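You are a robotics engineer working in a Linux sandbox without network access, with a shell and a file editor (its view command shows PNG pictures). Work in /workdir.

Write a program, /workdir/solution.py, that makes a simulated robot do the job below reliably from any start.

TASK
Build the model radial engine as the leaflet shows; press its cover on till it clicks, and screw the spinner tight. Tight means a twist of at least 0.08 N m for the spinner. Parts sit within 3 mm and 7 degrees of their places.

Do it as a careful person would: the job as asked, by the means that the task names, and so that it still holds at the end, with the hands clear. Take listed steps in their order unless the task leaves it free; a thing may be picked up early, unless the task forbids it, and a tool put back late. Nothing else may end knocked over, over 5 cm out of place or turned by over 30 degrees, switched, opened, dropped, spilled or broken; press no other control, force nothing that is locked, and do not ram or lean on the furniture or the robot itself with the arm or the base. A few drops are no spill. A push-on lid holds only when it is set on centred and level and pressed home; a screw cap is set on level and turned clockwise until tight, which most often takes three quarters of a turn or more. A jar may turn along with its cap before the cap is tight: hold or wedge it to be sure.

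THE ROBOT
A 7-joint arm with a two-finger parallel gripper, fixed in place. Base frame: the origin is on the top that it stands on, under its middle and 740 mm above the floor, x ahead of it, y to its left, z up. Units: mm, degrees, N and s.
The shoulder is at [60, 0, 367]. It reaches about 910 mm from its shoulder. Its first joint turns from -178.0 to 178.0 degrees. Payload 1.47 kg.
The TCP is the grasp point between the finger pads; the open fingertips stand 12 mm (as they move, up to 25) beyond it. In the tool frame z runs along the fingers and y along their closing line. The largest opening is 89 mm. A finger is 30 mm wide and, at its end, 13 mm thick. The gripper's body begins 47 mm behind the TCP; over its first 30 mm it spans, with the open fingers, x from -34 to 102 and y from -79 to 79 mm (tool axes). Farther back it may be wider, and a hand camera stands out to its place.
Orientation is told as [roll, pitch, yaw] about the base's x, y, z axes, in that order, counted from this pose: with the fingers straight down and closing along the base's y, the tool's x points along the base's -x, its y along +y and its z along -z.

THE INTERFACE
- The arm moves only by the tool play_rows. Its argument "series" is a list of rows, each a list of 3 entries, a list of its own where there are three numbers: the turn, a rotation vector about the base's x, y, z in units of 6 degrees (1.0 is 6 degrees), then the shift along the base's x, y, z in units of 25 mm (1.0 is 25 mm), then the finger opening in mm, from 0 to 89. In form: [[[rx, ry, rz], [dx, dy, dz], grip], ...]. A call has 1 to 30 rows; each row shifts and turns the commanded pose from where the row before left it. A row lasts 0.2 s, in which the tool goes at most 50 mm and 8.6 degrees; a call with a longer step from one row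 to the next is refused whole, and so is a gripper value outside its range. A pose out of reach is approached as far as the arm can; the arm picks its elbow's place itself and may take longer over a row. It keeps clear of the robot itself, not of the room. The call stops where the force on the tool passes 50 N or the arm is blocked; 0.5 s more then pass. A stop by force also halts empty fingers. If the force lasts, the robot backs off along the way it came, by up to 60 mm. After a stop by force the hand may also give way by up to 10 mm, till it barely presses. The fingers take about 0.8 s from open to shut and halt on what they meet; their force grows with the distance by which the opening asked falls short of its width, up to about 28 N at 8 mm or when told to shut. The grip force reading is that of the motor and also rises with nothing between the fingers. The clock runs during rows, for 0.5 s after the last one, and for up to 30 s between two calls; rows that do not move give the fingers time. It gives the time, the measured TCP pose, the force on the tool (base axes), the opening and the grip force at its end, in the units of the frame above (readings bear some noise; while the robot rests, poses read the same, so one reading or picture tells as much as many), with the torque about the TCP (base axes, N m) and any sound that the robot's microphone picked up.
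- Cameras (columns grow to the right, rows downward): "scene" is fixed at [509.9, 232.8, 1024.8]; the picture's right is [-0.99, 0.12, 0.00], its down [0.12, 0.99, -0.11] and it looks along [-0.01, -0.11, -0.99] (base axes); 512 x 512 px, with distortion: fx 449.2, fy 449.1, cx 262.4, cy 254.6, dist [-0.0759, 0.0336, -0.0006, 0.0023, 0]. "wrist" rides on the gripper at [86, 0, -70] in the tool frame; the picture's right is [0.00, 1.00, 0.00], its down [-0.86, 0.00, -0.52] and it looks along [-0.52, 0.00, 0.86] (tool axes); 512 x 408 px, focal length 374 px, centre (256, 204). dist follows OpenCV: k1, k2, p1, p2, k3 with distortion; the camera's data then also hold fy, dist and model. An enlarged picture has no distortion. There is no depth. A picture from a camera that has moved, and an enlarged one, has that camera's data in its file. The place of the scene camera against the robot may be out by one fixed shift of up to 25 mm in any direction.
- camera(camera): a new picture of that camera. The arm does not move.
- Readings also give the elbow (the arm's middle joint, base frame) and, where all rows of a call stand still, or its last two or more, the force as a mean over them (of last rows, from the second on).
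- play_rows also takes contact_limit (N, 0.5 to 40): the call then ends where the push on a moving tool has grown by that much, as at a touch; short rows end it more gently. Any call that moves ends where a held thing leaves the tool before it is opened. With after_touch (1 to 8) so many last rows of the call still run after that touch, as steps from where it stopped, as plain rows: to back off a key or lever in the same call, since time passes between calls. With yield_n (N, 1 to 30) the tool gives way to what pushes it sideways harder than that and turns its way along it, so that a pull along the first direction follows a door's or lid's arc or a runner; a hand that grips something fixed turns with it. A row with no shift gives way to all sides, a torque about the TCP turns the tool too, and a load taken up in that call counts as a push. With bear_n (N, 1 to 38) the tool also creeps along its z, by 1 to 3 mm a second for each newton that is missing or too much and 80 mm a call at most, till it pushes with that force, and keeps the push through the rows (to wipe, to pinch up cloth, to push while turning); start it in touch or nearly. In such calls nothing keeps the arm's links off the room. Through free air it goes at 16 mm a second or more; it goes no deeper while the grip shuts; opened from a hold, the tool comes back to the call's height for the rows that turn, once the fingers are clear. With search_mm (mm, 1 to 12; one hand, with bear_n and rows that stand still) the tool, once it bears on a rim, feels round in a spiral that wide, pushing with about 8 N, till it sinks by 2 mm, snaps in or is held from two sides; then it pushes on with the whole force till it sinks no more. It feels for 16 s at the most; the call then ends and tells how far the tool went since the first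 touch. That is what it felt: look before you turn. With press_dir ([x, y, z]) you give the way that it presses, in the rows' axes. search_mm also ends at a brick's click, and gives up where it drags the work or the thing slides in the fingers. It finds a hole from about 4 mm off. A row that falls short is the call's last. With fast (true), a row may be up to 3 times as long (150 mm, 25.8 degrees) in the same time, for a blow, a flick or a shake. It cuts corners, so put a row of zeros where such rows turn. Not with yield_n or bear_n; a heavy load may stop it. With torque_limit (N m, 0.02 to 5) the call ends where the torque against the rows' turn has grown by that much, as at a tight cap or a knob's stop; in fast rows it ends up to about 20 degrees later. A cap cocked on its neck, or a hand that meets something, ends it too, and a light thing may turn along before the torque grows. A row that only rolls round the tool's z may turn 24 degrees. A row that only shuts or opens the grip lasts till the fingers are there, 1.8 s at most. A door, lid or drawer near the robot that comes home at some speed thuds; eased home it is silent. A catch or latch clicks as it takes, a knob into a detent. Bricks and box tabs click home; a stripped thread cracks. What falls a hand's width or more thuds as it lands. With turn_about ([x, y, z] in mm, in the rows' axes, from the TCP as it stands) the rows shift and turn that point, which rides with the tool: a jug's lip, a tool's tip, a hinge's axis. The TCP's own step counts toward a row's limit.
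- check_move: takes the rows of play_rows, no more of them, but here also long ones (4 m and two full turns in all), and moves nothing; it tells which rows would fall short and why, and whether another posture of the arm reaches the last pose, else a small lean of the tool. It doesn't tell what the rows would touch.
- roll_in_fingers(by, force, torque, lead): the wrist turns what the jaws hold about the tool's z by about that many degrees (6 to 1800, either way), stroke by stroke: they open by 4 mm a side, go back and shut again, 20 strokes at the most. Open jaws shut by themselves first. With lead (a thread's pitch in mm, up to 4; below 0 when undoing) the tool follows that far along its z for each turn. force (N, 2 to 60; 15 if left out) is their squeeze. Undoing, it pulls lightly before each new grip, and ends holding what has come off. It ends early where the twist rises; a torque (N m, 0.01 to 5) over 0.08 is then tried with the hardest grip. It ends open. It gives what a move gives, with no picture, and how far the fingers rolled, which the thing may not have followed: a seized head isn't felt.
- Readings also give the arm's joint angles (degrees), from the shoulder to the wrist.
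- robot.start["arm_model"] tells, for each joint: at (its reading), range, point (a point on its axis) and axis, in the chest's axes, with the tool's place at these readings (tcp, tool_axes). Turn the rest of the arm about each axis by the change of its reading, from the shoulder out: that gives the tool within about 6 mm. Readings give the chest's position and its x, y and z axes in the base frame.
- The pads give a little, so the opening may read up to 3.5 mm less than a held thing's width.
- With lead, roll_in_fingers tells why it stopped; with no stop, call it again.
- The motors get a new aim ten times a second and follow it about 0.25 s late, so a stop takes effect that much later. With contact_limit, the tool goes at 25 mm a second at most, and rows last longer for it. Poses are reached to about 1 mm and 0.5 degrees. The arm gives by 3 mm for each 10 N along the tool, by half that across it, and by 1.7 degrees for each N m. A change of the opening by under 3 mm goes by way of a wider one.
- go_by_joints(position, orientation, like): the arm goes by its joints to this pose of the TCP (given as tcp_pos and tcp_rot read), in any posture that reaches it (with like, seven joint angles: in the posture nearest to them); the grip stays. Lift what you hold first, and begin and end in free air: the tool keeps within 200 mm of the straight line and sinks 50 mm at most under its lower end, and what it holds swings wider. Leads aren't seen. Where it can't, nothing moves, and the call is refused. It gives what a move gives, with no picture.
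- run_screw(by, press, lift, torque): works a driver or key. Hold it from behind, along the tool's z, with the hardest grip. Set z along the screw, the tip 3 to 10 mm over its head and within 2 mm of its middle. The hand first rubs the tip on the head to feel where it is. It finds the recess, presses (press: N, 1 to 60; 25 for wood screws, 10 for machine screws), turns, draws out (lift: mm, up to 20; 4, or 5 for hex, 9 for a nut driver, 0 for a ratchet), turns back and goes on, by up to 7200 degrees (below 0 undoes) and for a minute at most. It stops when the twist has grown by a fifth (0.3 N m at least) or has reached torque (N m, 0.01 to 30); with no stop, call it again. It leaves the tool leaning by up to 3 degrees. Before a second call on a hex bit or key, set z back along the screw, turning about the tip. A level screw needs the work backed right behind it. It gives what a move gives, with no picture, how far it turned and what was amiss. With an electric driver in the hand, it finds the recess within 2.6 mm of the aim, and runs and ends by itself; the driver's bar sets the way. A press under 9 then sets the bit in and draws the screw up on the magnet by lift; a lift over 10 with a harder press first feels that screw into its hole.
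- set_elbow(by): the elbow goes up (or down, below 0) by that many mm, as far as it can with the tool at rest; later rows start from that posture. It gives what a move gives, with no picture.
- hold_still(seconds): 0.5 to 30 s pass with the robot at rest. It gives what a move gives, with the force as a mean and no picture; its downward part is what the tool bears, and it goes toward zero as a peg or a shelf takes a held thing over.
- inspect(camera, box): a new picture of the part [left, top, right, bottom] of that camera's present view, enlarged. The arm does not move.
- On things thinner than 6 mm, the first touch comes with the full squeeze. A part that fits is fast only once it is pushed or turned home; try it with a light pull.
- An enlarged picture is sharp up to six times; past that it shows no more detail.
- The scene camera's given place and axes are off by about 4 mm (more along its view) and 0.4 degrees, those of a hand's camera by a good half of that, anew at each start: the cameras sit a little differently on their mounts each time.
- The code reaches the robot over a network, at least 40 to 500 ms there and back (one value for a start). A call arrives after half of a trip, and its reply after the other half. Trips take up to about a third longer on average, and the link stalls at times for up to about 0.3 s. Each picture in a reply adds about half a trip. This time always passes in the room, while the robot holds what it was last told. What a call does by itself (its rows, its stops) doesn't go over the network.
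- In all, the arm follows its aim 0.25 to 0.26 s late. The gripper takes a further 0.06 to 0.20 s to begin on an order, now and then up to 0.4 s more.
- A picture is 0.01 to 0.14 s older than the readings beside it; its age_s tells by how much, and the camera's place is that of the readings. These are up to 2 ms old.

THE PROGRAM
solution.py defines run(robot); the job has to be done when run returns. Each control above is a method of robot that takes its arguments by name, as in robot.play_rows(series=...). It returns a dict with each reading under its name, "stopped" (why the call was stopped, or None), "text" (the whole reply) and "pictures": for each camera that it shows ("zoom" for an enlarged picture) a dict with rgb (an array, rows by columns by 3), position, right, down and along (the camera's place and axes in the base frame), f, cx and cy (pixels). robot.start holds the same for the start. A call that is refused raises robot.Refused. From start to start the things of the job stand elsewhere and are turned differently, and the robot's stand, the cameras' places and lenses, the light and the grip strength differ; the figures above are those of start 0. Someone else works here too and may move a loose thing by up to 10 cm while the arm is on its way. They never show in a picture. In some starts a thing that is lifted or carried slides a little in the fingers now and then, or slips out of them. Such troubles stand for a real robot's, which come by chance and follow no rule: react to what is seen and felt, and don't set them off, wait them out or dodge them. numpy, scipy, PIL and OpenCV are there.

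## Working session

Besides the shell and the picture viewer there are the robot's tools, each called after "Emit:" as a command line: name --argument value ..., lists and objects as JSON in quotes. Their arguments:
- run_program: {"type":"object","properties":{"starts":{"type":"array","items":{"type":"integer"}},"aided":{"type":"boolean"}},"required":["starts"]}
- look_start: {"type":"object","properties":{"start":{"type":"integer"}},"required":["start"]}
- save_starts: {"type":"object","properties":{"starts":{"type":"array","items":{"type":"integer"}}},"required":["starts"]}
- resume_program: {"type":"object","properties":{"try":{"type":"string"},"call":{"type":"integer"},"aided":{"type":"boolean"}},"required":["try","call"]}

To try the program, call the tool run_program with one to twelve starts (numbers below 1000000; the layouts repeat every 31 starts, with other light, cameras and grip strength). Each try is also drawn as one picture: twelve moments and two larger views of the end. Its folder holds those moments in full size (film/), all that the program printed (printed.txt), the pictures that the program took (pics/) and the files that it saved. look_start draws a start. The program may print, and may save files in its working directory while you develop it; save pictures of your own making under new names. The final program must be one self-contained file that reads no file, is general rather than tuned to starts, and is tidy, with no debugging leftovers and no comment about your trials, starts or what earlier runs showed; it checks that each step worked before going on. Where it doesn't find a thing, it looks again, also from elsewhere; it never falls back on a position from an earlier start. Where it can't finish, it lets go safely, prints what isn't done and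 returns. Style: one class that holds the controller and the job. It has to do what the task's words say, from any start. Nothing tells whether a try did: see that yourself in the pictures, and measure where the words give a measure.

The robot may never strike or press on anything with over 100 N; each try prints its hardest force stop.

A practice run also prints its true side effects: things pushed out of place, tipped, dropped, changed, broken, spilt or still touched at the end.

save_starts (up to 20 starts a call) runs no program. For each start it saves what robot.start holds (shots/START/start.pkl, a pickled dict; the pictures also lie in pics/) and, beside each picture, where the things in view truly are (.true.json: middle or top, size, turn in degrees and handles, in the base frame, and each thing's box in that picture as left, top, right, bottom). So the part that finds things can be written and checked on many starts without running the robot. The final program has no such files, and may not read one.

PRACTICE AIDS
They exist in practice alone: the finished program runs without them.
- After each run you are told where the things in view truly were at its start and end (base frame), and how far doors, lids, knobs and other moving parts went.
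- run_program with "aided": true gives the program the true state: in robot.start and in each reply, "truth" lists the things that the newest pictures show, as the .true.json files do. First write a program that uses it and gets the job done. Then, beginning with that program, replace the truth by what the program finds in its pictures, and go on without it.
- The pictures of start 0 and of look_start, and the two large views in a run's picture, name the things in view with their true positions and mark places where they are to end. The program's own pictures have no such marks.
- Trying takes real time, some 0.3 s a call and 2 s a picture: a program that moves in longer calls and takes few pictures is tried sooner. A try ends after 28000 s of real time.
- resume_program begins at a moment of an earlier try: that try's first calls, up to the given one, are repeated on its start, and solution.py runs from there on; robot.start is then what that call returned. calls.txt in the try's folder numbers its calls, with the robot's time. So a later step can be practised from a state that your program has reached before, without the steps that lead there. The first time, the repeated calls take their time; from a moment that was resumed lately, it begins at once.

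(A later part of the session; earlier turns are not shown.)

```bash
cd /workdir && ls -la . src runs shots | head -100
```

```text
.:
total 80
drwxr-xr-x  7 agent agent 4096 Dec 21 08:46 .
drwxr-xr-x 22 root  root  4096 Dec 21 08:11 ..
-rw-r--r--  1 agent agent 3214 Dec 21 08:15 base.py
-rw-r--r--  1 agent agent 2223 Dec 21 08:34 cal0.py
-rw-r--r--  1 agent agent 2631 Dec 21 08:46 dev.py
-rw-r--r--  1 agent agent 1896 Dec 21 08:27 e1.py
-rw-r--r--  1 agent agent  992 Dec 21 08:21 e2.py
-rw-r--r--  1 agent agent 1430 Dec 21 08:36 m1.py
-rw-r--r--  1 agent agent 3159 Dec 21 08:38 m2.py
-rwxr-xr-x  1 agent agent   41 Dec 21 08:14 mk.sh
drwxr-xr-x  2 agent agent 4096 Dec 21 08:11 pics
drwxr-xr-x  8 agent agent 4096 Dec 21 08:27 runs
drwxr-xr-x 18 agent agent 4096 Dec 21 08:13 shots
-rw-r--r--  1 agent agent 5110 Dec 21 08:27 solution.py
drwxr-xr-x  2 agent agent 4096 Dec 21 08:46 src
drwxr-xr-x  3 agent agent 4096 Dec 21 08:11 start0
-rw-r--r--  1 agent agent 1033 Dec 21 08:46 t1.py
-rw-r--r--  1 agent agent  615 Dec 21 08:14 tile.py

runs:
total 32
drwxr-xr-x 8 agent agent 4096 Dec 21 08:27 .
drwxr-xr-x 7 agent agent 4096 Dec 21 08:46 ..
drwxr-xr-x 4 agent agent 4096 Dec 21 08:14 002_start7
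drwxr-xr-x 4 agent agent 4096 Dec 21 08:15 003_start7
drwxr-xr-x 4 agent agent 4096 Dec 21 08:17 004_start7
drwxr-xr-x 4 agent agent 4096 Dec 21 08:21 005_start7
drwxr-xr-x 4 agent agent 4096 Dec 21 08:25 006_start7
drwxr-xr-x 4 agent agent 4096 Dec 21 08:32 007_start7

shots:
total 72
drwxr-xr-x 18 agent agent 4096 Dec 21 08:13 .
drwxr-xr-x  7 agent agent 4096 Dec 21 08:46 ..
drwxr-xr-x  3 agent agent 4096 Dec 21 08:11 0
drwxr-xr-x  3 agent agent 4096 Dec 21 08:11 1
drwxr-xr-x  3 agent agent 4096 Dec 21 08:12 10
drwxr-xr-x  3 agent agent 4096 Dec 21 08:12 11
drwxr-xr-x  3 agent agent 4096 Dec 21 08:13 12
drwxr-xr-x  3 agent agent 4096 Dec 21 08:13 13
drwxr-xr-x  3 agent agent 4096 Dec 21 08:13 14
drwxr-xr-x  3 agent agent 4096 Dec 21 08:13 15
drwxr-xr-x  3 agent agent 4096 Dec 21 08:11 2
drwxr-xr-x  3 agent agent 4096 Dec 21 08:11 3
drwxr-xr-x  3 agent agent 4096 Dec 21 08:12 4
drwxr-xr-x  3 agent agent 4096 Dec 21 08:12 5
drwxr-xr-x  3 agent agent 4096 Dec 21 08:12 6
drwxr-xr-x  3 agent agent 4096 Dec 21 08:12 7
drwxr-xr-x  3 agent agent 4096 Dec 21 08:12 8
drwxr-xr-x  3 agent agent 4096 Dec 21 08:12 9

src:
total 36
drwxr-xr-x 2 agent agent  4096 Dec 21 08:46 .
drwxr-xr-x 7 agent agent  4096 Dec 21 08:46 ..
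-rw-r--r-- 1 agent agent  5430 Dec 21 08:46 a_geom.py
-rw-r--r-- 1 agent agent  4293 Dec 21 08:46 b_kit.py
-rw-r--r-- 1 agent agent 11773 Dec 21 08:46 c_vision.py
```

```bash
cd /workdir && cat src/a_geom.py src/b_kit.py
```

```text
import itertools
from types import SimpleNamespace as Record

import cv2
import numpy as np
from scipy import ndimage
from scipy.spatial import ConvexHull, cKDTree
from scipy.spatial.transform import Rotation

# ---------------------------------------------------------------- poses (4 x 4; mm, degrees)

X, Y, Z = np.eye(3)


def unit(v):
    v = np.asarray(v, float)
    return v / np.maximum(np.linalg.norm(v, axis=-1, keepdims=True), 1e-12)


def shift(x, y=None, z=None):
    pose = np.eye(4)
    pose[:3, 3] = x if y is None else (x, y, z)
    return pose


def turn(rotvec, about=(0, 0, 0)):
    pose = np.eye(4)
    pose[:3, :3] = Rotation.from_rotvec(np.asarray(rotvec, float), degrees=True).as_matrix()
    pose[:3, 3] = about - pose[:3, :3] @ about
    return pose


def inverse(pose):
    out = np.eye(4)
    out[:3, :3] = pose[:3, :3].T
    out[:3, 3] = -pose[:3, :3].T @ pose[:3, 3]
    return out


def apply(pose, points):
    return np.asarray(points, float) @ pose[:3, :3].T + pose[:3, 3]


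def rotvec_between(a, b):
    """The turn, about the base axes, that takes pose a to pose b."""
    return Rotation.from_matrix(b[:3, :3] @ a[:3, :3].T).as_rotvec(degrees=True)


def swing(a, b):
    """The least turn that takes direction a to direction b."""
    axis = np.cross(a, b)
    return unit(axis) * np.degrees(np.arctan2(np.linalg.norm(axis), np.dot(a, b)))


def angle(a, b):
    return float(np.degrees(np.arccos(np.clip(np.dot(unit(a), unit(b)), -1, 1))))


def wrap(degrees, period=360.0):
    return (degrees + period / 2) % period - period / 2


def heading(v):
    return float(np.degrees(np.arctan2(v[1], v[0])))


def level(degrees):
    return np.array([np.cos(np.radians(degrees)), np.sin(np.radians(degrees)), 0.0])


def distance(a, b):
    return float(np.linalg.norm(np.asarray(a, float) - b))


# ---------------------------------------------------------------- shapes


def convex(points):
    """A convex solid as (corners, outward triangles)."""
    points = np.asarray(points, float)
    hull = ConvexHull(points)
    faces = hull.simplices.copy()
    a, b, c = points[faces].transpose(1, 0, 2)
    inward = np.sum(np.cross(b - a, c - a) * hull.equations[:, :3], axis=1) < 0
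    faces[inward] = faces[inward, ::-1]
    return points, faces


def block(xs, ys, zs, bevel=0.0):
    corners = np.array(list(itertools.product(xs, ys, zs)), float)
    if not bevel:
        return convex(corners)
    inward = np.sign(corners.mean(0) - corners) * bevel
    return convex(np.vstack([corners + inward * (1 - axis) for axis in np.eye(3)]))


def loft(sections):
    """A solid through a closed run of closed sections that have the same number of corners."""
    sections = np.asarray(sections, float)
    rings, sides = sections.shape[:2]
    i, k = np.meshgrid(np.arange(rings), np.arange(sides), indexing="ij")
    a, b, c, d = (((i + di) % rings * sides + (k + dk) % sides).ravel()
                  for di, dk in ((0, 0), (0, 1), (1, 1), (1, 0)))
    return sections.reshape(-1, 3), np.vstack([np.c_[a, b, c], np.c_[a, c, d]])


def lathe(profile, sides=48):
    """A solid turned about z; its profile of (radius, z) runs up the outside and down the inside."""
    ring = np.array([level(360 * k / sides) for k in range(sides)])
    return loft([ring * max(r, 1e-3) + Z * z for r, z in profile])


def rod(start, end, radius, sides=16):
    start, end = np.asarray(start, float), np.asarray(end, float)
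    ring = apply(turn(swing(Z, unit(end - start))), [level(360 * k / sides) * radius for k in range(sides)])
    return convex(np.vstack([ring + start, ring + end]))


def moved(pose, solid):
    return apply(pose, solid[0]), solid[1]


def shape(solids, spacing=2.0, crease=28.0):
    """Triangles of the solids, and sample points on their edges with the two faces' normals."""
    triangles, points, tangents, normals = [], [], [], []
    for corners, faces in solids:
        tri = corners[faces]
        cross = np.cross(tri[:, 1] - tri[:, 0], tri[:, 2] - tri[:, 0])
        triangles.append(tri[np.linalg.norm(cross, axis=1) > 0.02])
        ends = np.sort(np.vstack([faces[:, [0, 1]], faces[:, [1, 2]], faces[:, [2, 0]]]), axis=1)
        order = np.lexsort(ends.T)
        pairs = unit(cross)[order % len(faces)].reshape(-1, 2, 3)
        for (a, b), pair in zip(corners[ends[order][::2]], pairs):
            length = distance(a, b)
            if length > 0.2 and pair[0] @ pair[1] < 0.9999:
                n = int(length / spacing + 0.83) or 1
                points += [a + (b - a) * (k + 0.5) / n for k in range(n)]
                tangents += [(b - a) / length] * n
                normals += [pair] * n
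    normals = np.array(normals)
    sharp = np.sum(normals[:, 0] * normals[:, 1], axis=1) < np.cos(np.radians(crease))
    return Record(triangles=np.vstack(triangles), points=np.array(points), tangents=np.array(tangents),
                  normals=normals, sharp=sharp)


def joined(placed):
    """One shape out of several (pose, shape) pairs."""
    return Record(triangles=np.vstack([apply(pose, m.triangles) for pose, m in placed]),
                  points=np.vstack([apply(pose, m.points) for pose, m in placed]),
                  tangents=np.vstack([m.tangents @ pose[:3, :3].T for pose, m in placed]),
                  normals=np.vstack([m.normals @ pose[:3, :3].T for pose, m in placed]),
                  sharp=np.concatenate([m.sharp for _, m in placed]))


# ---------------------------------------------------------------- the kit
# The engine's frame lies on the mat under the shaft; its x points through the slot that faces the leaflet.

MAT_TOP = 10.0
MAT_X, MAT_Y = (-140.0, 175.0), (-295.0, 295.0)
PLINTH_TOP, SLOT_FLOOR, CASE_TOP, SHAFT_TOP = 16.0, 34.0, 56.0, 116.0
COVER_TOP, PIN_TOP, PIN_CIRCLE = 65.5, 77.9, 17.6


def crankcase_solids():
    slope = np.tan(np.pi / 7)
    sevenths = [turn(Z * 360 * k / 7) for k in range(7)]
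    core = ((23.0, SLOT_FLOOR), (23.0, CASE_TOP - 1.3), (21.85, CASE_TOP))
    posts = [convex([(x, side * y, z) for z, b in ((SLOT_FLOOR, 0), (CASE_TOP - 1.25, 0), (CASE_TOP - 0.25, 1.2))
                     for x, y in ((27 + b, 6.4 + b), (33, 6.4 + b), (33, 33 * slope), (27 + b, (27 + b) * slope))])
             for side in (1, -1)]
    return [block((-54.6, 54.6), (-54.6, 54.6), (6.5, PLINTH_TOP)),
            lathe([(0, PLINTH_TOP), (36.6, PLINTH_TOP), (36.6, SLOT_FLOOR), (0, SLOT_FLOOR)]),
            convex([apply(t, (r, r * slope, z)) for t in sevenths for r, z in core]),
            lathe([(0, CASE_TOP), (4, CASE_TOP), (4, SHAFT_TOP - 1), (3, SHAFT_TOP), (0, SHAFT_TOP)], 24),
            *[moved(t, post) for t in sevenths for post in posts]]


def cylinder_solids():
    """Its x runs from the T-shaped foot to the rocker boxes, which are on top."""
    foot = convex([(x, side * (9 - b), z) for x in (-27, -23.8) for side in (1, -1) for z, b in ((0, 1), (1, 0), (19.2, 0))])
    solids = [foot, block((-23.8, -16.8), (-6, 6), (3.8, 15.7)), block((-16.8, -14.5), (-10.95, 10.95), (0, 19.3)),
              rod((-14.5, 0, 10), (9.7, 0, 10), 9.95, 24), rod((9.7, 0, 10), (18.6, 0, 10), 9.95, 24)]
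    for side in (1, -1):
        solids += [block((19.8, 27.4), (side * 2.0, side * 9.5), (10.2, 21.2), 1.0),
                   rod((-14.5, side * 4.0, 20.2), (19.8, side * 6.2, 20.2), 0.7, 6)]
    return solids


def propeller_solids():
    stations = [(11, 0.01, 0), (11, 5.9, -0.3), (30, 9.2, 2.9), (62, 11.2, 2.5), (92, 7.2, 1.1), (100, 3, 0.5), (100, 0.01, 0)]
    blade = loft([[(x, w, 5.8 + rise), (x, 0, 5.8 + w / 9), (x, -w, 5.8 - rise), (x, 0, 5.8 - w / 9)] for x, w, rise in stations])
    return [tube(4.4, 11.95, 10.9), blade, moved(turn(Z * 180), blade)]


def tube(bore, radius, height, sides=48):
    return lathe([(bore, 0), (radius, 0), (radius, height), (bore, height)], sides)


def kit_part(name, solids, period, spacing, crease=28.0):
    """period: the turn about z after which the part looks the same (0 for a round one)."""
    corners = np.vstack([solid[0] for solid in solids])
    return Record(name=name, period=period, model=shape(solids, spacing, crease), rough=shape(solids, 2 * spacing, crease),
                  hull=corners[ConvexHull(corners).vertices], middle=Z * corners[:, 2].max() / 2,
                  radius=np.linalg.norm(corners[:, :2], axis=1).max())


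def build_kit():
    exhaust = [tube(37.7, 45.85, 11.7, 64)] + [block((s * 44, s * 67.8), (-6, 6), (0, 12), 1.0) for s in (1, -1)]
    ignition = [lathe([(30.5, 0), (38, 0), (38, 8.2), (33.6, 8.2), (33.6, 1.1), (30.5, 1.1)], 64)]
    ignition += [block((s * 37.3, s * 53.7), (-6.2, 6.2), (0, 11.6), 0.6) for s in (1, -1)]
    cover = [lathe([(4.4, 0), (35.5, 0), (35.5, 2.1), (29.85, 2.1), (29.85, 9.5), (4.4, 9.5)], 64)]
    pin = lathe([(0, 9.5), (2.55, 9.5), (2.55, 21.1), (1.8, 21.9), (0, 21.9)], 16)
    cover += [moved(shift(level(120 * k) * PIN_CIRCLE), pin) for k in range(3)]
    housing = lathe([(4.35, 0), (29.4, 0), (29.4, 13.8), (26.5, 17.7), (22.6, 19.7), (13, 22), (4.35, 23.2)], 64)
    spinner = lathe([(0, 0), (12.85, 0), (13.1, 13.2), (10, 21.6), (4.2, 27), (0, 27.1)])
    parts = [kit_part("exhaust ring", exhaust, 180, 2.0), kit_part("cylinder", cylinder_solids(), 360, 1.5),
             kit_part("cover", cover, 120, 1.5), kit_part("ignition ring", ignition, 180, 2.0),
             kit_part("small gear", [tube(2.86, 6.76, 10, 36)], 0, 1.0), kit_part("large gear", [tube(4.4, 9.15, 10, 36)], 0, 1.0),
             kit_part("housing", [housing], 0, 2.0, 40), kit_part("propeller", propeller_solids(), 180, 2.0),
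             kit_part("hub plate", [tube(4.6, 12.9, 4.1)], 0, 1.5), kit_part("spinner", [spinner], 0, 1.5, 60)]
    return {part.name: part for part in parts}
```

```bash
cd /workdir && cat src/c_vision.py dev.py base.py mk.sh tile.py
```

```text
# ---------------------------------------------------------------- fitting shapes to pictures


def make_view(picture, error=np.zeros(6), hiding=None):
    """A picture with its camera; error is the camera's shift and turn on its mount, hiding the fingers."""
    axes = np.array([picture["right"], picture["down"], picture["along"]], float)
    u, _, vt = np.linalg.svd(axes)
    axes = u @ vt
    tone = np.sqrt(np.asarray(picture["rgb"], np.float32) + 8) * 16
    return Record(picture=picture, rgb=np.asarray(picture["rgb"], np.uint8), hiding=hiding,
                  tone=cv2.GaussianBlur(tone, (0, 0), 0.8), f=float(picture["f"]),
                  centre=np.array([picture["cx"], picture["cy"]], float) - 0.5,
                  eye=picture["position"] + error[:3] @ axes, axes=turn(error[3:])[:3, :3] @ axes)


def project(view, points):
    local = (points - view.eye) @ view.axes.T
    return local[..., :2] / np.maximum(local[..., 2:], 1.0) * view.f + view.centre


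def pixels(image, uv):
    uv = np.asarray(uv, np.float32)
    return cv2.remap(image, uv[..., 0], uv[..., 1], cv2.INTER_LINEAR, borderMode=cv2.BORDER_REPLICATE)


def hidden(eye, points, triangles, slack=0.4):
    """Which points lie behind one of the triangles, seen from eye."""
    a, b, c = (triangles - eye).transpose(1, 0, 2)
    normal = np.cross(b - a, c - a)
    depth = np.sum(normal * a, axis=1)
    front = depth < 0
    a, b, c = a[front], b[front], c[front]
    rays = (points - eye).astype(np.float32)
    hit = rays @ np.cross(a, b).T.astype(np.float32) <= 0
    hit &= rays @ np.cross(b, c).T.astype(np.float32) <= 0
    hit &= rays @ np.cross(c, a).T.astype(np.float32) <= 0
    i, j = np.nonzero(hit)
    facing = np.minimum(np.sum(rays[i] * normal[front][j], axis=1), -1e-9)
    ahead = (1 - depth[front][j] / facing) * np.linalg.norm(rays[i], axis=1) > slack
    return np.bincount(i[ahead], minlength=len(points)) > 0


def outline(model, eye, exact=True):
    """Indices of the edge samples that show from eye, which is given in the model's frame."""
    facing = np.einsum("nij,nj->ni", model.normals, unit(eye - model.points))
    rim = facing[:, 0] * facing[:, 1] < 0
    index = np.nonzero(np.where(model.sharp, facing.max(1) > 0.03, rim))[0]
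    return index[~hidden(eye, model.points[index], model.triangles)] if exact else index


def find_edges(model, pose, view, reach):
    """For each edge sample in sight: the steps of colour within reach (mm) across its edge."""
    index = outline(model, apply(inverse(pose), view.eye))
    points = apply(pose, model.points[index])
    uv = project(view, points)
    along = project(view, points + 0.1 * model.tangents[index] @ pose[:3, :3].T) - uv
    scale = view.f / distance(pose[:3, 3], view.eye)
    keep = np.all((uv > 3) & (uv < np.array(view.rgb.shape[1::-1]) - 4), axis=1)
    keep &= np.linalg.norm(along, axis=1) > 0.02 * scale
    if view.hiding is not None and keep.any():
        keep &= ~hidden(view.eye, points, view.hiding)
    if keep.sum() < 5:
        return None
    index, uv, along = index[keep], uv[keep], unit(along[keep])
    across = along[:, ::-1] * (1, -1)
    steps = np.arange(-np.ceil(reach * scale) - 3, np.ceil(reach * scale) + 4)
    line = uv[:, None] + steps[:, None] * across[:, None]
    strip = np.array([pixels(view.tone, line + k * along[:, None]) for k in (-2, 0, 2)])
    slope = np.linalg.norm(strip.mean(0)[:, 2:] - strip.mean(0)[:, :-2], axis=2) / 2
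    skew = np.linalg.norm(strip[2] - strip[0], axis=2)[:, 1:-1] / 4
    left, mid, right = slope[:, :-2], slope[:, 1:-1], slope[:, 2:]
    strength = mid ** 2 / (mid ** 2 + 36 + 12 * skew[:, 1:-1] ** 2) * ((mid > left) & (mid >= right))
    offsets = steps[2:-2] + np.clip((left - right) / np.minimum(2 * (left + right - 2 * mid), -1e-6), -0.5, 0.5)
    best = np.argsort(-strength, axis=1)[:, :8]
    return Record(points=model.points[index], uv=uv, across=across, scale=scale,
                  offsets=np.take_along_axis(offsets, best, 1), strength=np.take_along_axis(strength, best, 1))


def edge_terms(edges, pose, view, sigma):
    """Misses (mm), weights, world points and the misses' gradients for one view's edges."""
    points = apply(pose, edges.points)
    now = np.sum((project(view, points) - edges.uv) * edges.across, axis=1)
    gaps = (edges.offsets - now[:, None]) / edges.scale
    sigma = max(sigma, 0.7 / edges.scale)
    pull = edges.strength * np.exp(-0.5 * (gaps / sigma) ** 2)
    miss = np.sum(pull ** 2 * gaps, axis=1) / (np.sum(pull ** 2, axis=1) + 1e-12)
    local = (points - view.eye) @ view.axes.T
    gradient = np.c_[edges.across, -np.sum(edges.across * local[:, :2], axis=1) / local[:, 2]]
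    gradient *= view.f / edges.scale / local[:, 2:]
    return miss, pull.max(1), points, gradient @ view.axes


def nudged(pose, step):
    return shift(step[:3]) @ turn(step[3:], pose[:3, 3]) @ pose


def fit(model, pose, views, sigmas=(1.2, 0.6, 0.3, 0.15), prior=None):
    """Pull a pose onto the pictures' edges. prior: (pose, 6 x 6 information). Gives pose and match (0 to 1)."""
    match = 0.0
    for sigma in sigmas:
        seen = [(e, v) for v in views if (e := find_edges(model, pose, v, 3 * sigma)) is not None]
        if not seen:
            return pose, 0.0
        for _ in range(5):
            miss, weight, points, gradient = map(np.concatenate, zip(*[edge_terms(e, pose, v, sigma) for e, v in seen]))
            rows = np.c_[gradient, np.radians(np.cross(points - pose[:3, 3], gradient))]
            trust = weight / (4 * sigma) ** 2
            lhs, rhs = rows.T @ (rows * trust[:, None]) + np.diag([0.02] * 3 + [0.01] * 3), rows.T @ (trust * miss)
            if prior is not None:
                lhs += prior[1]
                rhs += prior[1] @ np.r_[prior[0][:3, 3] - pose[:3, 3], rotvec_between(pose, prior[0])]
            pose = nudged(pose, 1.3 * np.linalg.solve(lhs, rhs))
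        match = float(weight.mean())
    return pose, match


def calibrate(model, pose, pictures, error, sigmas=(1.5, 0.8, 0.4, 0.2, 0.12)):
    """Fit an upright model at a known height together with the hand camera's mounting error."""
    free = [0, 1, 5, 6, 7, 8, 9, 10, 11]
    belief = np.r_[np.zeros(6), np.full(3, 1 / 3.0 ** 2), np.full(3, 1 / 0.25 ** 2)]
    for sigma in sigmas:
        edges = [find_edges(model, pose, make_view(p, error), 3 * sigma) for p in pictures]
        for _ in range(5):
            lhs, rhs, weights = np.diag(belief + 1e-3), -belief * np.r_[np.zeros(6), error], []
            for seen, picture in zip(edges, pictures):
                if seen is None:
                    continue
                view = make_view(picture, error)
                miss, weight, points, gradient = edge_terms(seen, pose, view, sigma)
                rows = np.c_[gradient, np.radians(np.cross(points - pose[:3, 3], gradient)), -gradient @ view.axes.T,
                             np.radians(np.cross(points - view.eye, gradient)) @ view.axes.T]
                trust = weight / (6 * sigma) ** 2
                lhs += rows.T @ (rows * trust[:, None])
                rhs += rows.T @ (trust * miss)
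                weights.append(weight)
            step = np.zeros(12)
            step[free] = 1.3 * np.linalg.solve(lhs[np.ix_(free, free)], rhs[free])
            pose, error = nudged(pose, step[:6]), error + step[6:]
    return pose, error, float(np.concatenate(weights).mean()) if weights else 0.0


def plane_picture(view, frame, xs, ys, image=None):
    """The picture laid onto the plane z = 0 of frame (rows along ys), and where the camera saw that plane."""
    points = apply(frame, np.dstack([*np.meshgrid(xs, ys), np.zeros((len(ys), len(xs)))]))
    uv = project(view, points)
    inside = np.all((uv >= 0) & (uv <= np.array(view.rgb.shape[1::-1]) - 1), axis=2)
    return pixels(view.rgb if image is None else image, uv), inside & ((points - view.eye) @ view.axes[2] > 0)


def edge_maps(view, centre, half, cell):
    """On the level plane through centre: how near each cell is to an edge of each of twelve directions."""
    steps = np.arange(-half, half + 1) * cell
    blur = max(0.4 * cell * view.f / distance(centre, view.eye), 0.3)
    flat, inside = plane_picture(view, shift(centre), steps, steps, cv2.GaussianBlur(view.tone, (0, 0), blur))
    gx, gy = cv2.Sobel(flat, cv2.CV_32F, 1, 0) / 8, cv2.Sobel(flat, cv2.CV_32F, 0, 1) / 8
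    xx, yy, xy = np.sum(gx * gx, 2), np.sum(gy * gy, 2), np.sum(gx * gy, 2)
    energy, normal = xx + yy, 0.5 * np.arctan2(2 * xy, xx - yy)
    strength = energy / (energy + 50) * ndimage.binary_erosion(inside, iterations=2)
    maps = [strength * np.cos(normal - np.pi * (k / 12 + 0.5)) ** 12 for k in range(12)]
    return np.array([cv2.GaussianBlur(cv2.dilate(m.astype(np.float32), np.ones((3, 3))), (0, 0), 1.0) for m in maps])


def search(model, guesses, views, centre, span, cell, keep=6):
    """Slide each guessed pose over a level square of +-span; gives the poses that cover most edges."""
    size = np.linalg.norm(apply(guesses[0], model.points) - centre, axis=1).max()
    reach, half = int(span / cell), int((span + 1.4 * size + 8) / cell)
    windows = [np.lib.stride_tricks.sliding_window_view(edge_maps(v, centre, half, cell), (2 * reach + 1,) * 2, (1, 2))
               for v in views]
    found = []
    for guess in guesses:
        total, count = np.zeros((2 * reach + 1,) * 2, np.float32), 0
        for view, window in zip(views, windows):
            index = outline(model, apply(inverse(guess), view.eye))
            points = apply(guess, model.points[index])
            ends = np.array([points, points + model.tangents[index] @ guess[:3, :3].T]) - view.eye
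            ends = (view.eye + ends * (centre[2] - view.eye[2]) / ends[..., 2:] - centre)[..., :2] / cell
            way = ends[1] - ends[0]
            bins = np.rint(np.arctan2(way[:, 1], way[:, 0]) * 12 / np.pi).astype(int) % 12
            column, row = np.clip(np.rint(ends[0]).astype(int) + half - reach, 0, 2 * (half - reach)).T
            total += window[bins, row, column].sum(0)
            count += len(index)
        row, column = np.unravel_index(total.argmax(), total.shape)
        found.append((total.max() / max(count, 1), shift((column - reach) * cell, (row - reach) * cell, 0) @ guess))
    return [pose for _, pose in sorted(found, key=lambda entry: -entry[0])[:keep]]


def greenness(rgb):
    red, green, blue = np.moveaxis(rgb.astype(np.float32), -1, 0)
    return (green - red - 2 * np.maximum(blue - 1.15 * green, 0)) / (red + green + 10)


def find_mat(views):
    """The engine's frame, roughly and up to a half turn, from the green mat round it; and how well that fits."""
    steps = np.arange(-1100, 1101, 5.0)
    votes = np.zeros((len(steps),) * 2, np.float32)
    for view in views:
        flat, inside = plane_picture(view, shift(0, 0, MAT_TOP), steps, steps, cv2.blur(view.rgb, (3, 3)))
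        votes = np.where(inside & (greenness(flat) > 0.1), 1, np.where(inside & (votes == 0), -1, votes)).astype(np.float32)
    grid = np.dstack([*np.meshgrid(*[np.arange(-400, 401, 5.0)] * 2), np.zeros((161, 161))])
    best = (-1.0, np.eye(4))
    for yaw in range(0, 360, 3):
        x, y, _ = np.moveaxis(apply(turn(-Z * yaw), grid), -1, 0)
        outside = np.maximum.reduce([MAT_X[0] - x, x - MAT_X[1], MAT_Y[0] - y, y - MAT_Y[1]])
        stencil = np.where((outside < 0) & (np.maximum(abs(x), abs(y)) > 61), 1.0, -1.0 * (outside < 40))
        score = cv2.filter2D(votes, -1, stencil.astype(np.float32), borderType=cv2.BORDER_CONSTANT) / np.abs(stencil).sum()
        row, column = np.unravel_index(score.argmax(), score.shape)
        if score.max() > best[0]:
            best = (float(score.max()), shift(steps[column], steps[row], MAT_TOP) @ turn(Z * yaw))
    return best[1], best[0]


import json,glob,pickle,numpy as np,cv2,time
np.set_printoptions(precision=2,suppress=True,linewidth=150)
for f in sorted(glob.glob('/workdir/src/[a-y]_*.py')): exec(compile(open(f).read(),f,'exec'))
from tile import tile
def draw(model,pose,view,col=(0,255,255),im=None,up=1):
    if im is None: im=cv2.resize(view.rgb[:,:,::-1],None,fx=up,fy=up,interpolation=cv2.INTER_CUBIC).copy()
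    i=outline(model,apply(inverse(pose),view.eye)); P=apply(pose,model.points[i])
    if view.hiding is not None: P=P[~hidden(view.eye,P,view.hiding)]
    for u,v in (project(view,P)+.5)*up-.5: cv2.circle(im,(int(u*16),int(v*16)),12,col,-1,cv2.LINE_AA,4)
    return im
def ps(p): return f"{p[:3,3]} yaw {heading(p[:3,0]):.2f} tilt {angle(p[:3,2],Z):.2f}"
def fit_dims(make,dims,pose,pics,error,free_pose=range(6),free_cam=False,sigmas=(1.2,.8,.5,.3,.2,.12,.12),fixed=()):
    dims=dict(dims); names=[k for k in dims if k not in fixed]; d0=dict(dims); n=len(names)
    for sigma in sigmas:
      for rep in range(2):
        m=make(**dims); D=[]
        for k in names:
            m2=make(**{**dims,k:dims[k]+.002}); dist,j=cKDTree(np.c_[m2.points,np.abs(m2.tangents)]).query(np.c_[m.points,np.abs(m.tangents)]); D.append((m2.points[j]-m.points)/.002*(dist<.02)[:,None])
        D=np.array(D).reshape(n,len(m.points),3); tree=cKDTree(m.points)
        E=[find_edges(m,pose,make_view(p,error),3*sigma) for p in pics]; I=[tree.query(e.points)[1] for e in E]; base=[e.points.copy() for e in E]
        dd=np.zeros(n)
        for it in range(4):
            lhs=np.diag(np.r_[np.full(6,.01),np.full(3,.01),np.full(3,1),np.full(n,.3)]); rhs=np.zeros(12+n); W=[];M=[]
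            for e,i,b,p in zip(E,I,base,pics):
                v=make_view(p,error); e.points=b+np.einsum('k,kij->ij',dd,D[:,i])
                miss,w,P,g=edge_terms(e,pose,v,sigma)
                rows=np.c_[g,np.radians(np.cross(P-pose[:3,3],g)),-g@v.axes.T,np.radians(np.cross(P-v.eye,g))@v.axes.T,np.einsum('kij,ij->ik',D[:,i],g@pose[:3,:3])]
                t=w/(4*sigma)**2; lhs+=rows.T@(rows*t[:,None]); rhs+=rows.T@(t*miss); W.append(w); M.append(miss)
            fr=list(free_pose)+(list(range(6,12)) if free_cam else [])+list(range(12,12+n))
            s=np.zeros(12+n); s[fr]=np.linalg.solve(lhs[np.ix_(fr,fr)],rhs[fr])
            pose=nudged(pose,s[:6]); error=error+s[6:12]; dd+=s[12:]
        for k,x in zip(names,dd): dims[k]+=x
    print(ps(pose),'err',error,'match',np.array([w.mean() for w in W]),'rms',np.sqrt(np.average(np.concatenate(M)**2,weights=np.concatenate(W))).round(3)); print({k:round(float(v),2) for k,v in dims.items()})
    return dims,pose,error
import numpy as np, cv2, time, pickle
from scipy.spatial.transform import Rotation as Rot
np.set_printoptions(precision=2,suppress=True,linewidth=150)
R0=np.diag([-1.,1.,-1.])
CAM=np.array([86.,0,-70]); CAM_ALONG=np.array([-0.517,0,0.856])
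def Rz(a): return Rot.from_euler('z',a,degrees=True).as_matrix()
def Ry(a): return Rot.from_euler('y',a,degrees=True).as_matrix()
def Rx(a): return Rot.from_euler('x',a,degrees=True).as_matrix()
def rpy(r): return Rot.from_euler('xyz',r,degrees=True).as_matrix()@R0
def ori(yaw,tilt=0,roll=0): return Rz(yaw)@Ry(tilt)@Rx(roll)@R0
def proj(p,X):
    d=np.asarray(X,float)-p['position']; z=d@p['along']
    return np.stack([p['cx']+p['f']*(d@p['right'])/z,p['cy']+p['f']*(d@p['down'])/z],-1)
def azim(p): return np.degrees(np.arctan2(p[1],p[0]-60))
def wrap(a): return (a+180)%360-180
LOG=[]
def dump(): pickle.dump(LOG,open('log.pkl','wb'))
class Arm:
    def __init__(s,robot):
        s.robot=robot; s.note(robot.start); s.g=min(89,s.r['width']); s.sync()
    def sync(s):
        r=s.r; ref=180+azim(s.p)-r['joint angles'][6]
        s.c=np.array([*s.p,ref+wrap(r['tcp_rot'][2]-ref),r['tcp_rot'][1],r['tcp_rot'][0]])
    def note(s,r):
        s.r=r; s.p=np.array(r['tcp_pos'],float); s.R=rpy(r['tcp_rot']); return r
    def rows(s,rows,**k):
        return s.note(s.robot.play_rows(series=rows,**k))
    def fit(s,yaw,p):
        ref=180+azim(p); return ref+wrap(yaw-ref)
    def move(s,p,yaw=None,tilt=0,roll=0,g=None,step=40,rstep=8,rest=0,**k):
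        yaw=s.c[3] if yaw is None else s.fit(yaw,p)
        if g is not None: s.g=g
        t=np.array([*p,yaw,tilt,roll],float); d=t-s.c
        n=max(1,int(np.ceil(max(np.linalg.norm(d[:3])/step,np.linalg.norm(d[3:])/rstep))))
        cs=[s.c+d*i/n for i in range(n+1)]
        rows=[[list(Rot.from_matrix(ori(*b[3:])@ori(*a[3:]).T).as_rotvec(degrees=True)/6),list((b-a)[:3]/25),float(s.g)] for a,b in zip(cs,cs[1:])]
        rows+=[[[0,0,0],[0,0,0],float(s.g)]]*rest
        s.c=t
        for i in range(0,len(rows),30):
            r=s.rows(rows[i:i+30],**k)
            if r['stopped']: print('stopped',r['stopped']); s.sync(); break
        return r
    def grip(s,g,n=1):
        s.g=g; return s.rows([[[0,0,0],[0,0,0],float(g)]]*n)
    def look(s,target,dist,yaw=180,tilt=31.1):
        R=ori(yaw,tilt)
        p=np.array(target,float)-R@CAM_ALONG*dist-R@CAM
        return s.move(p,yaw,tilt,rest=1)
    def keep(s,r,key,tag):
        p=r['pictures'][key]; LOG.append(dict(tag=tag,pic=p,p=s.p,R=s.R,truth=r.get('truth'),width=s.r['width'])); return p
    def pic(s,tag=''): return s.keep(s.robot.camera(camera='wrist'),'wrist',tag)
    def zoom(s,X,half,tag=''):
        R=s.R; cam=dict(position=s.p+R@CAM,along=R@CAM_ALONG,right=R@np.array([0,1.,0]),down=R@np.array([-.856,0,-.517]),f=374,cx=256,cy=204)
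        u,v=proj(cam,X); h=half*374/((np.array(X)-cam['position'])@cam['along'])
        b=[int(max(0,u-h)),int(max(0,v-h)),int(min(512,u+h)),int(min(408,v+h))]
        return s.keep(s.robot.inspect(camera='wrist',box=b),'zoom',tag)
    def show(s,tag=''):
        r=s.r; print(tag,'t',r['t'],'cmd',s.c,'pos',r['tcp_pos'],r['tcp_rot'],'F',r['ft_force'],'T',r['wrist_torque'],'w',r['width'],r['gripper_force'])
#!/bin/bash
cat base.py $1 > solution.py
import sys,cv2,numpy as np
def tile(paths,out,cols=3,scale=1.0):
    ims=[cv2.imread(p) if isinstance(p,str) else p for p in paths]
    ims=[cv2.resize(i,None,fx=scale,fy=scale,interpolation=cv2.INTER_AREA if scale<1 else cv2.INTER_CUBIC) for i in ims]
    h=max(i.shape[0] for i in ims);w=max(i.shape[1] for i in ims)
    rows=(len(ims)+cols-1)//cols
    g=np.zeros((rows*h,cols*w,3),np.uint8)
    for k,i in enumerate(ims):
        r,c=divmod(k,cols);g[r*h:r*h+i.shape[0],c*w:c*w+i.shape[1]]=i
    cv2.imwrite(out,g)
if __name__=='__main__':
    tile(sys.argv[4:],sys.argv[1],int(sys.argv[2]),float(sys.argv[3]))
```

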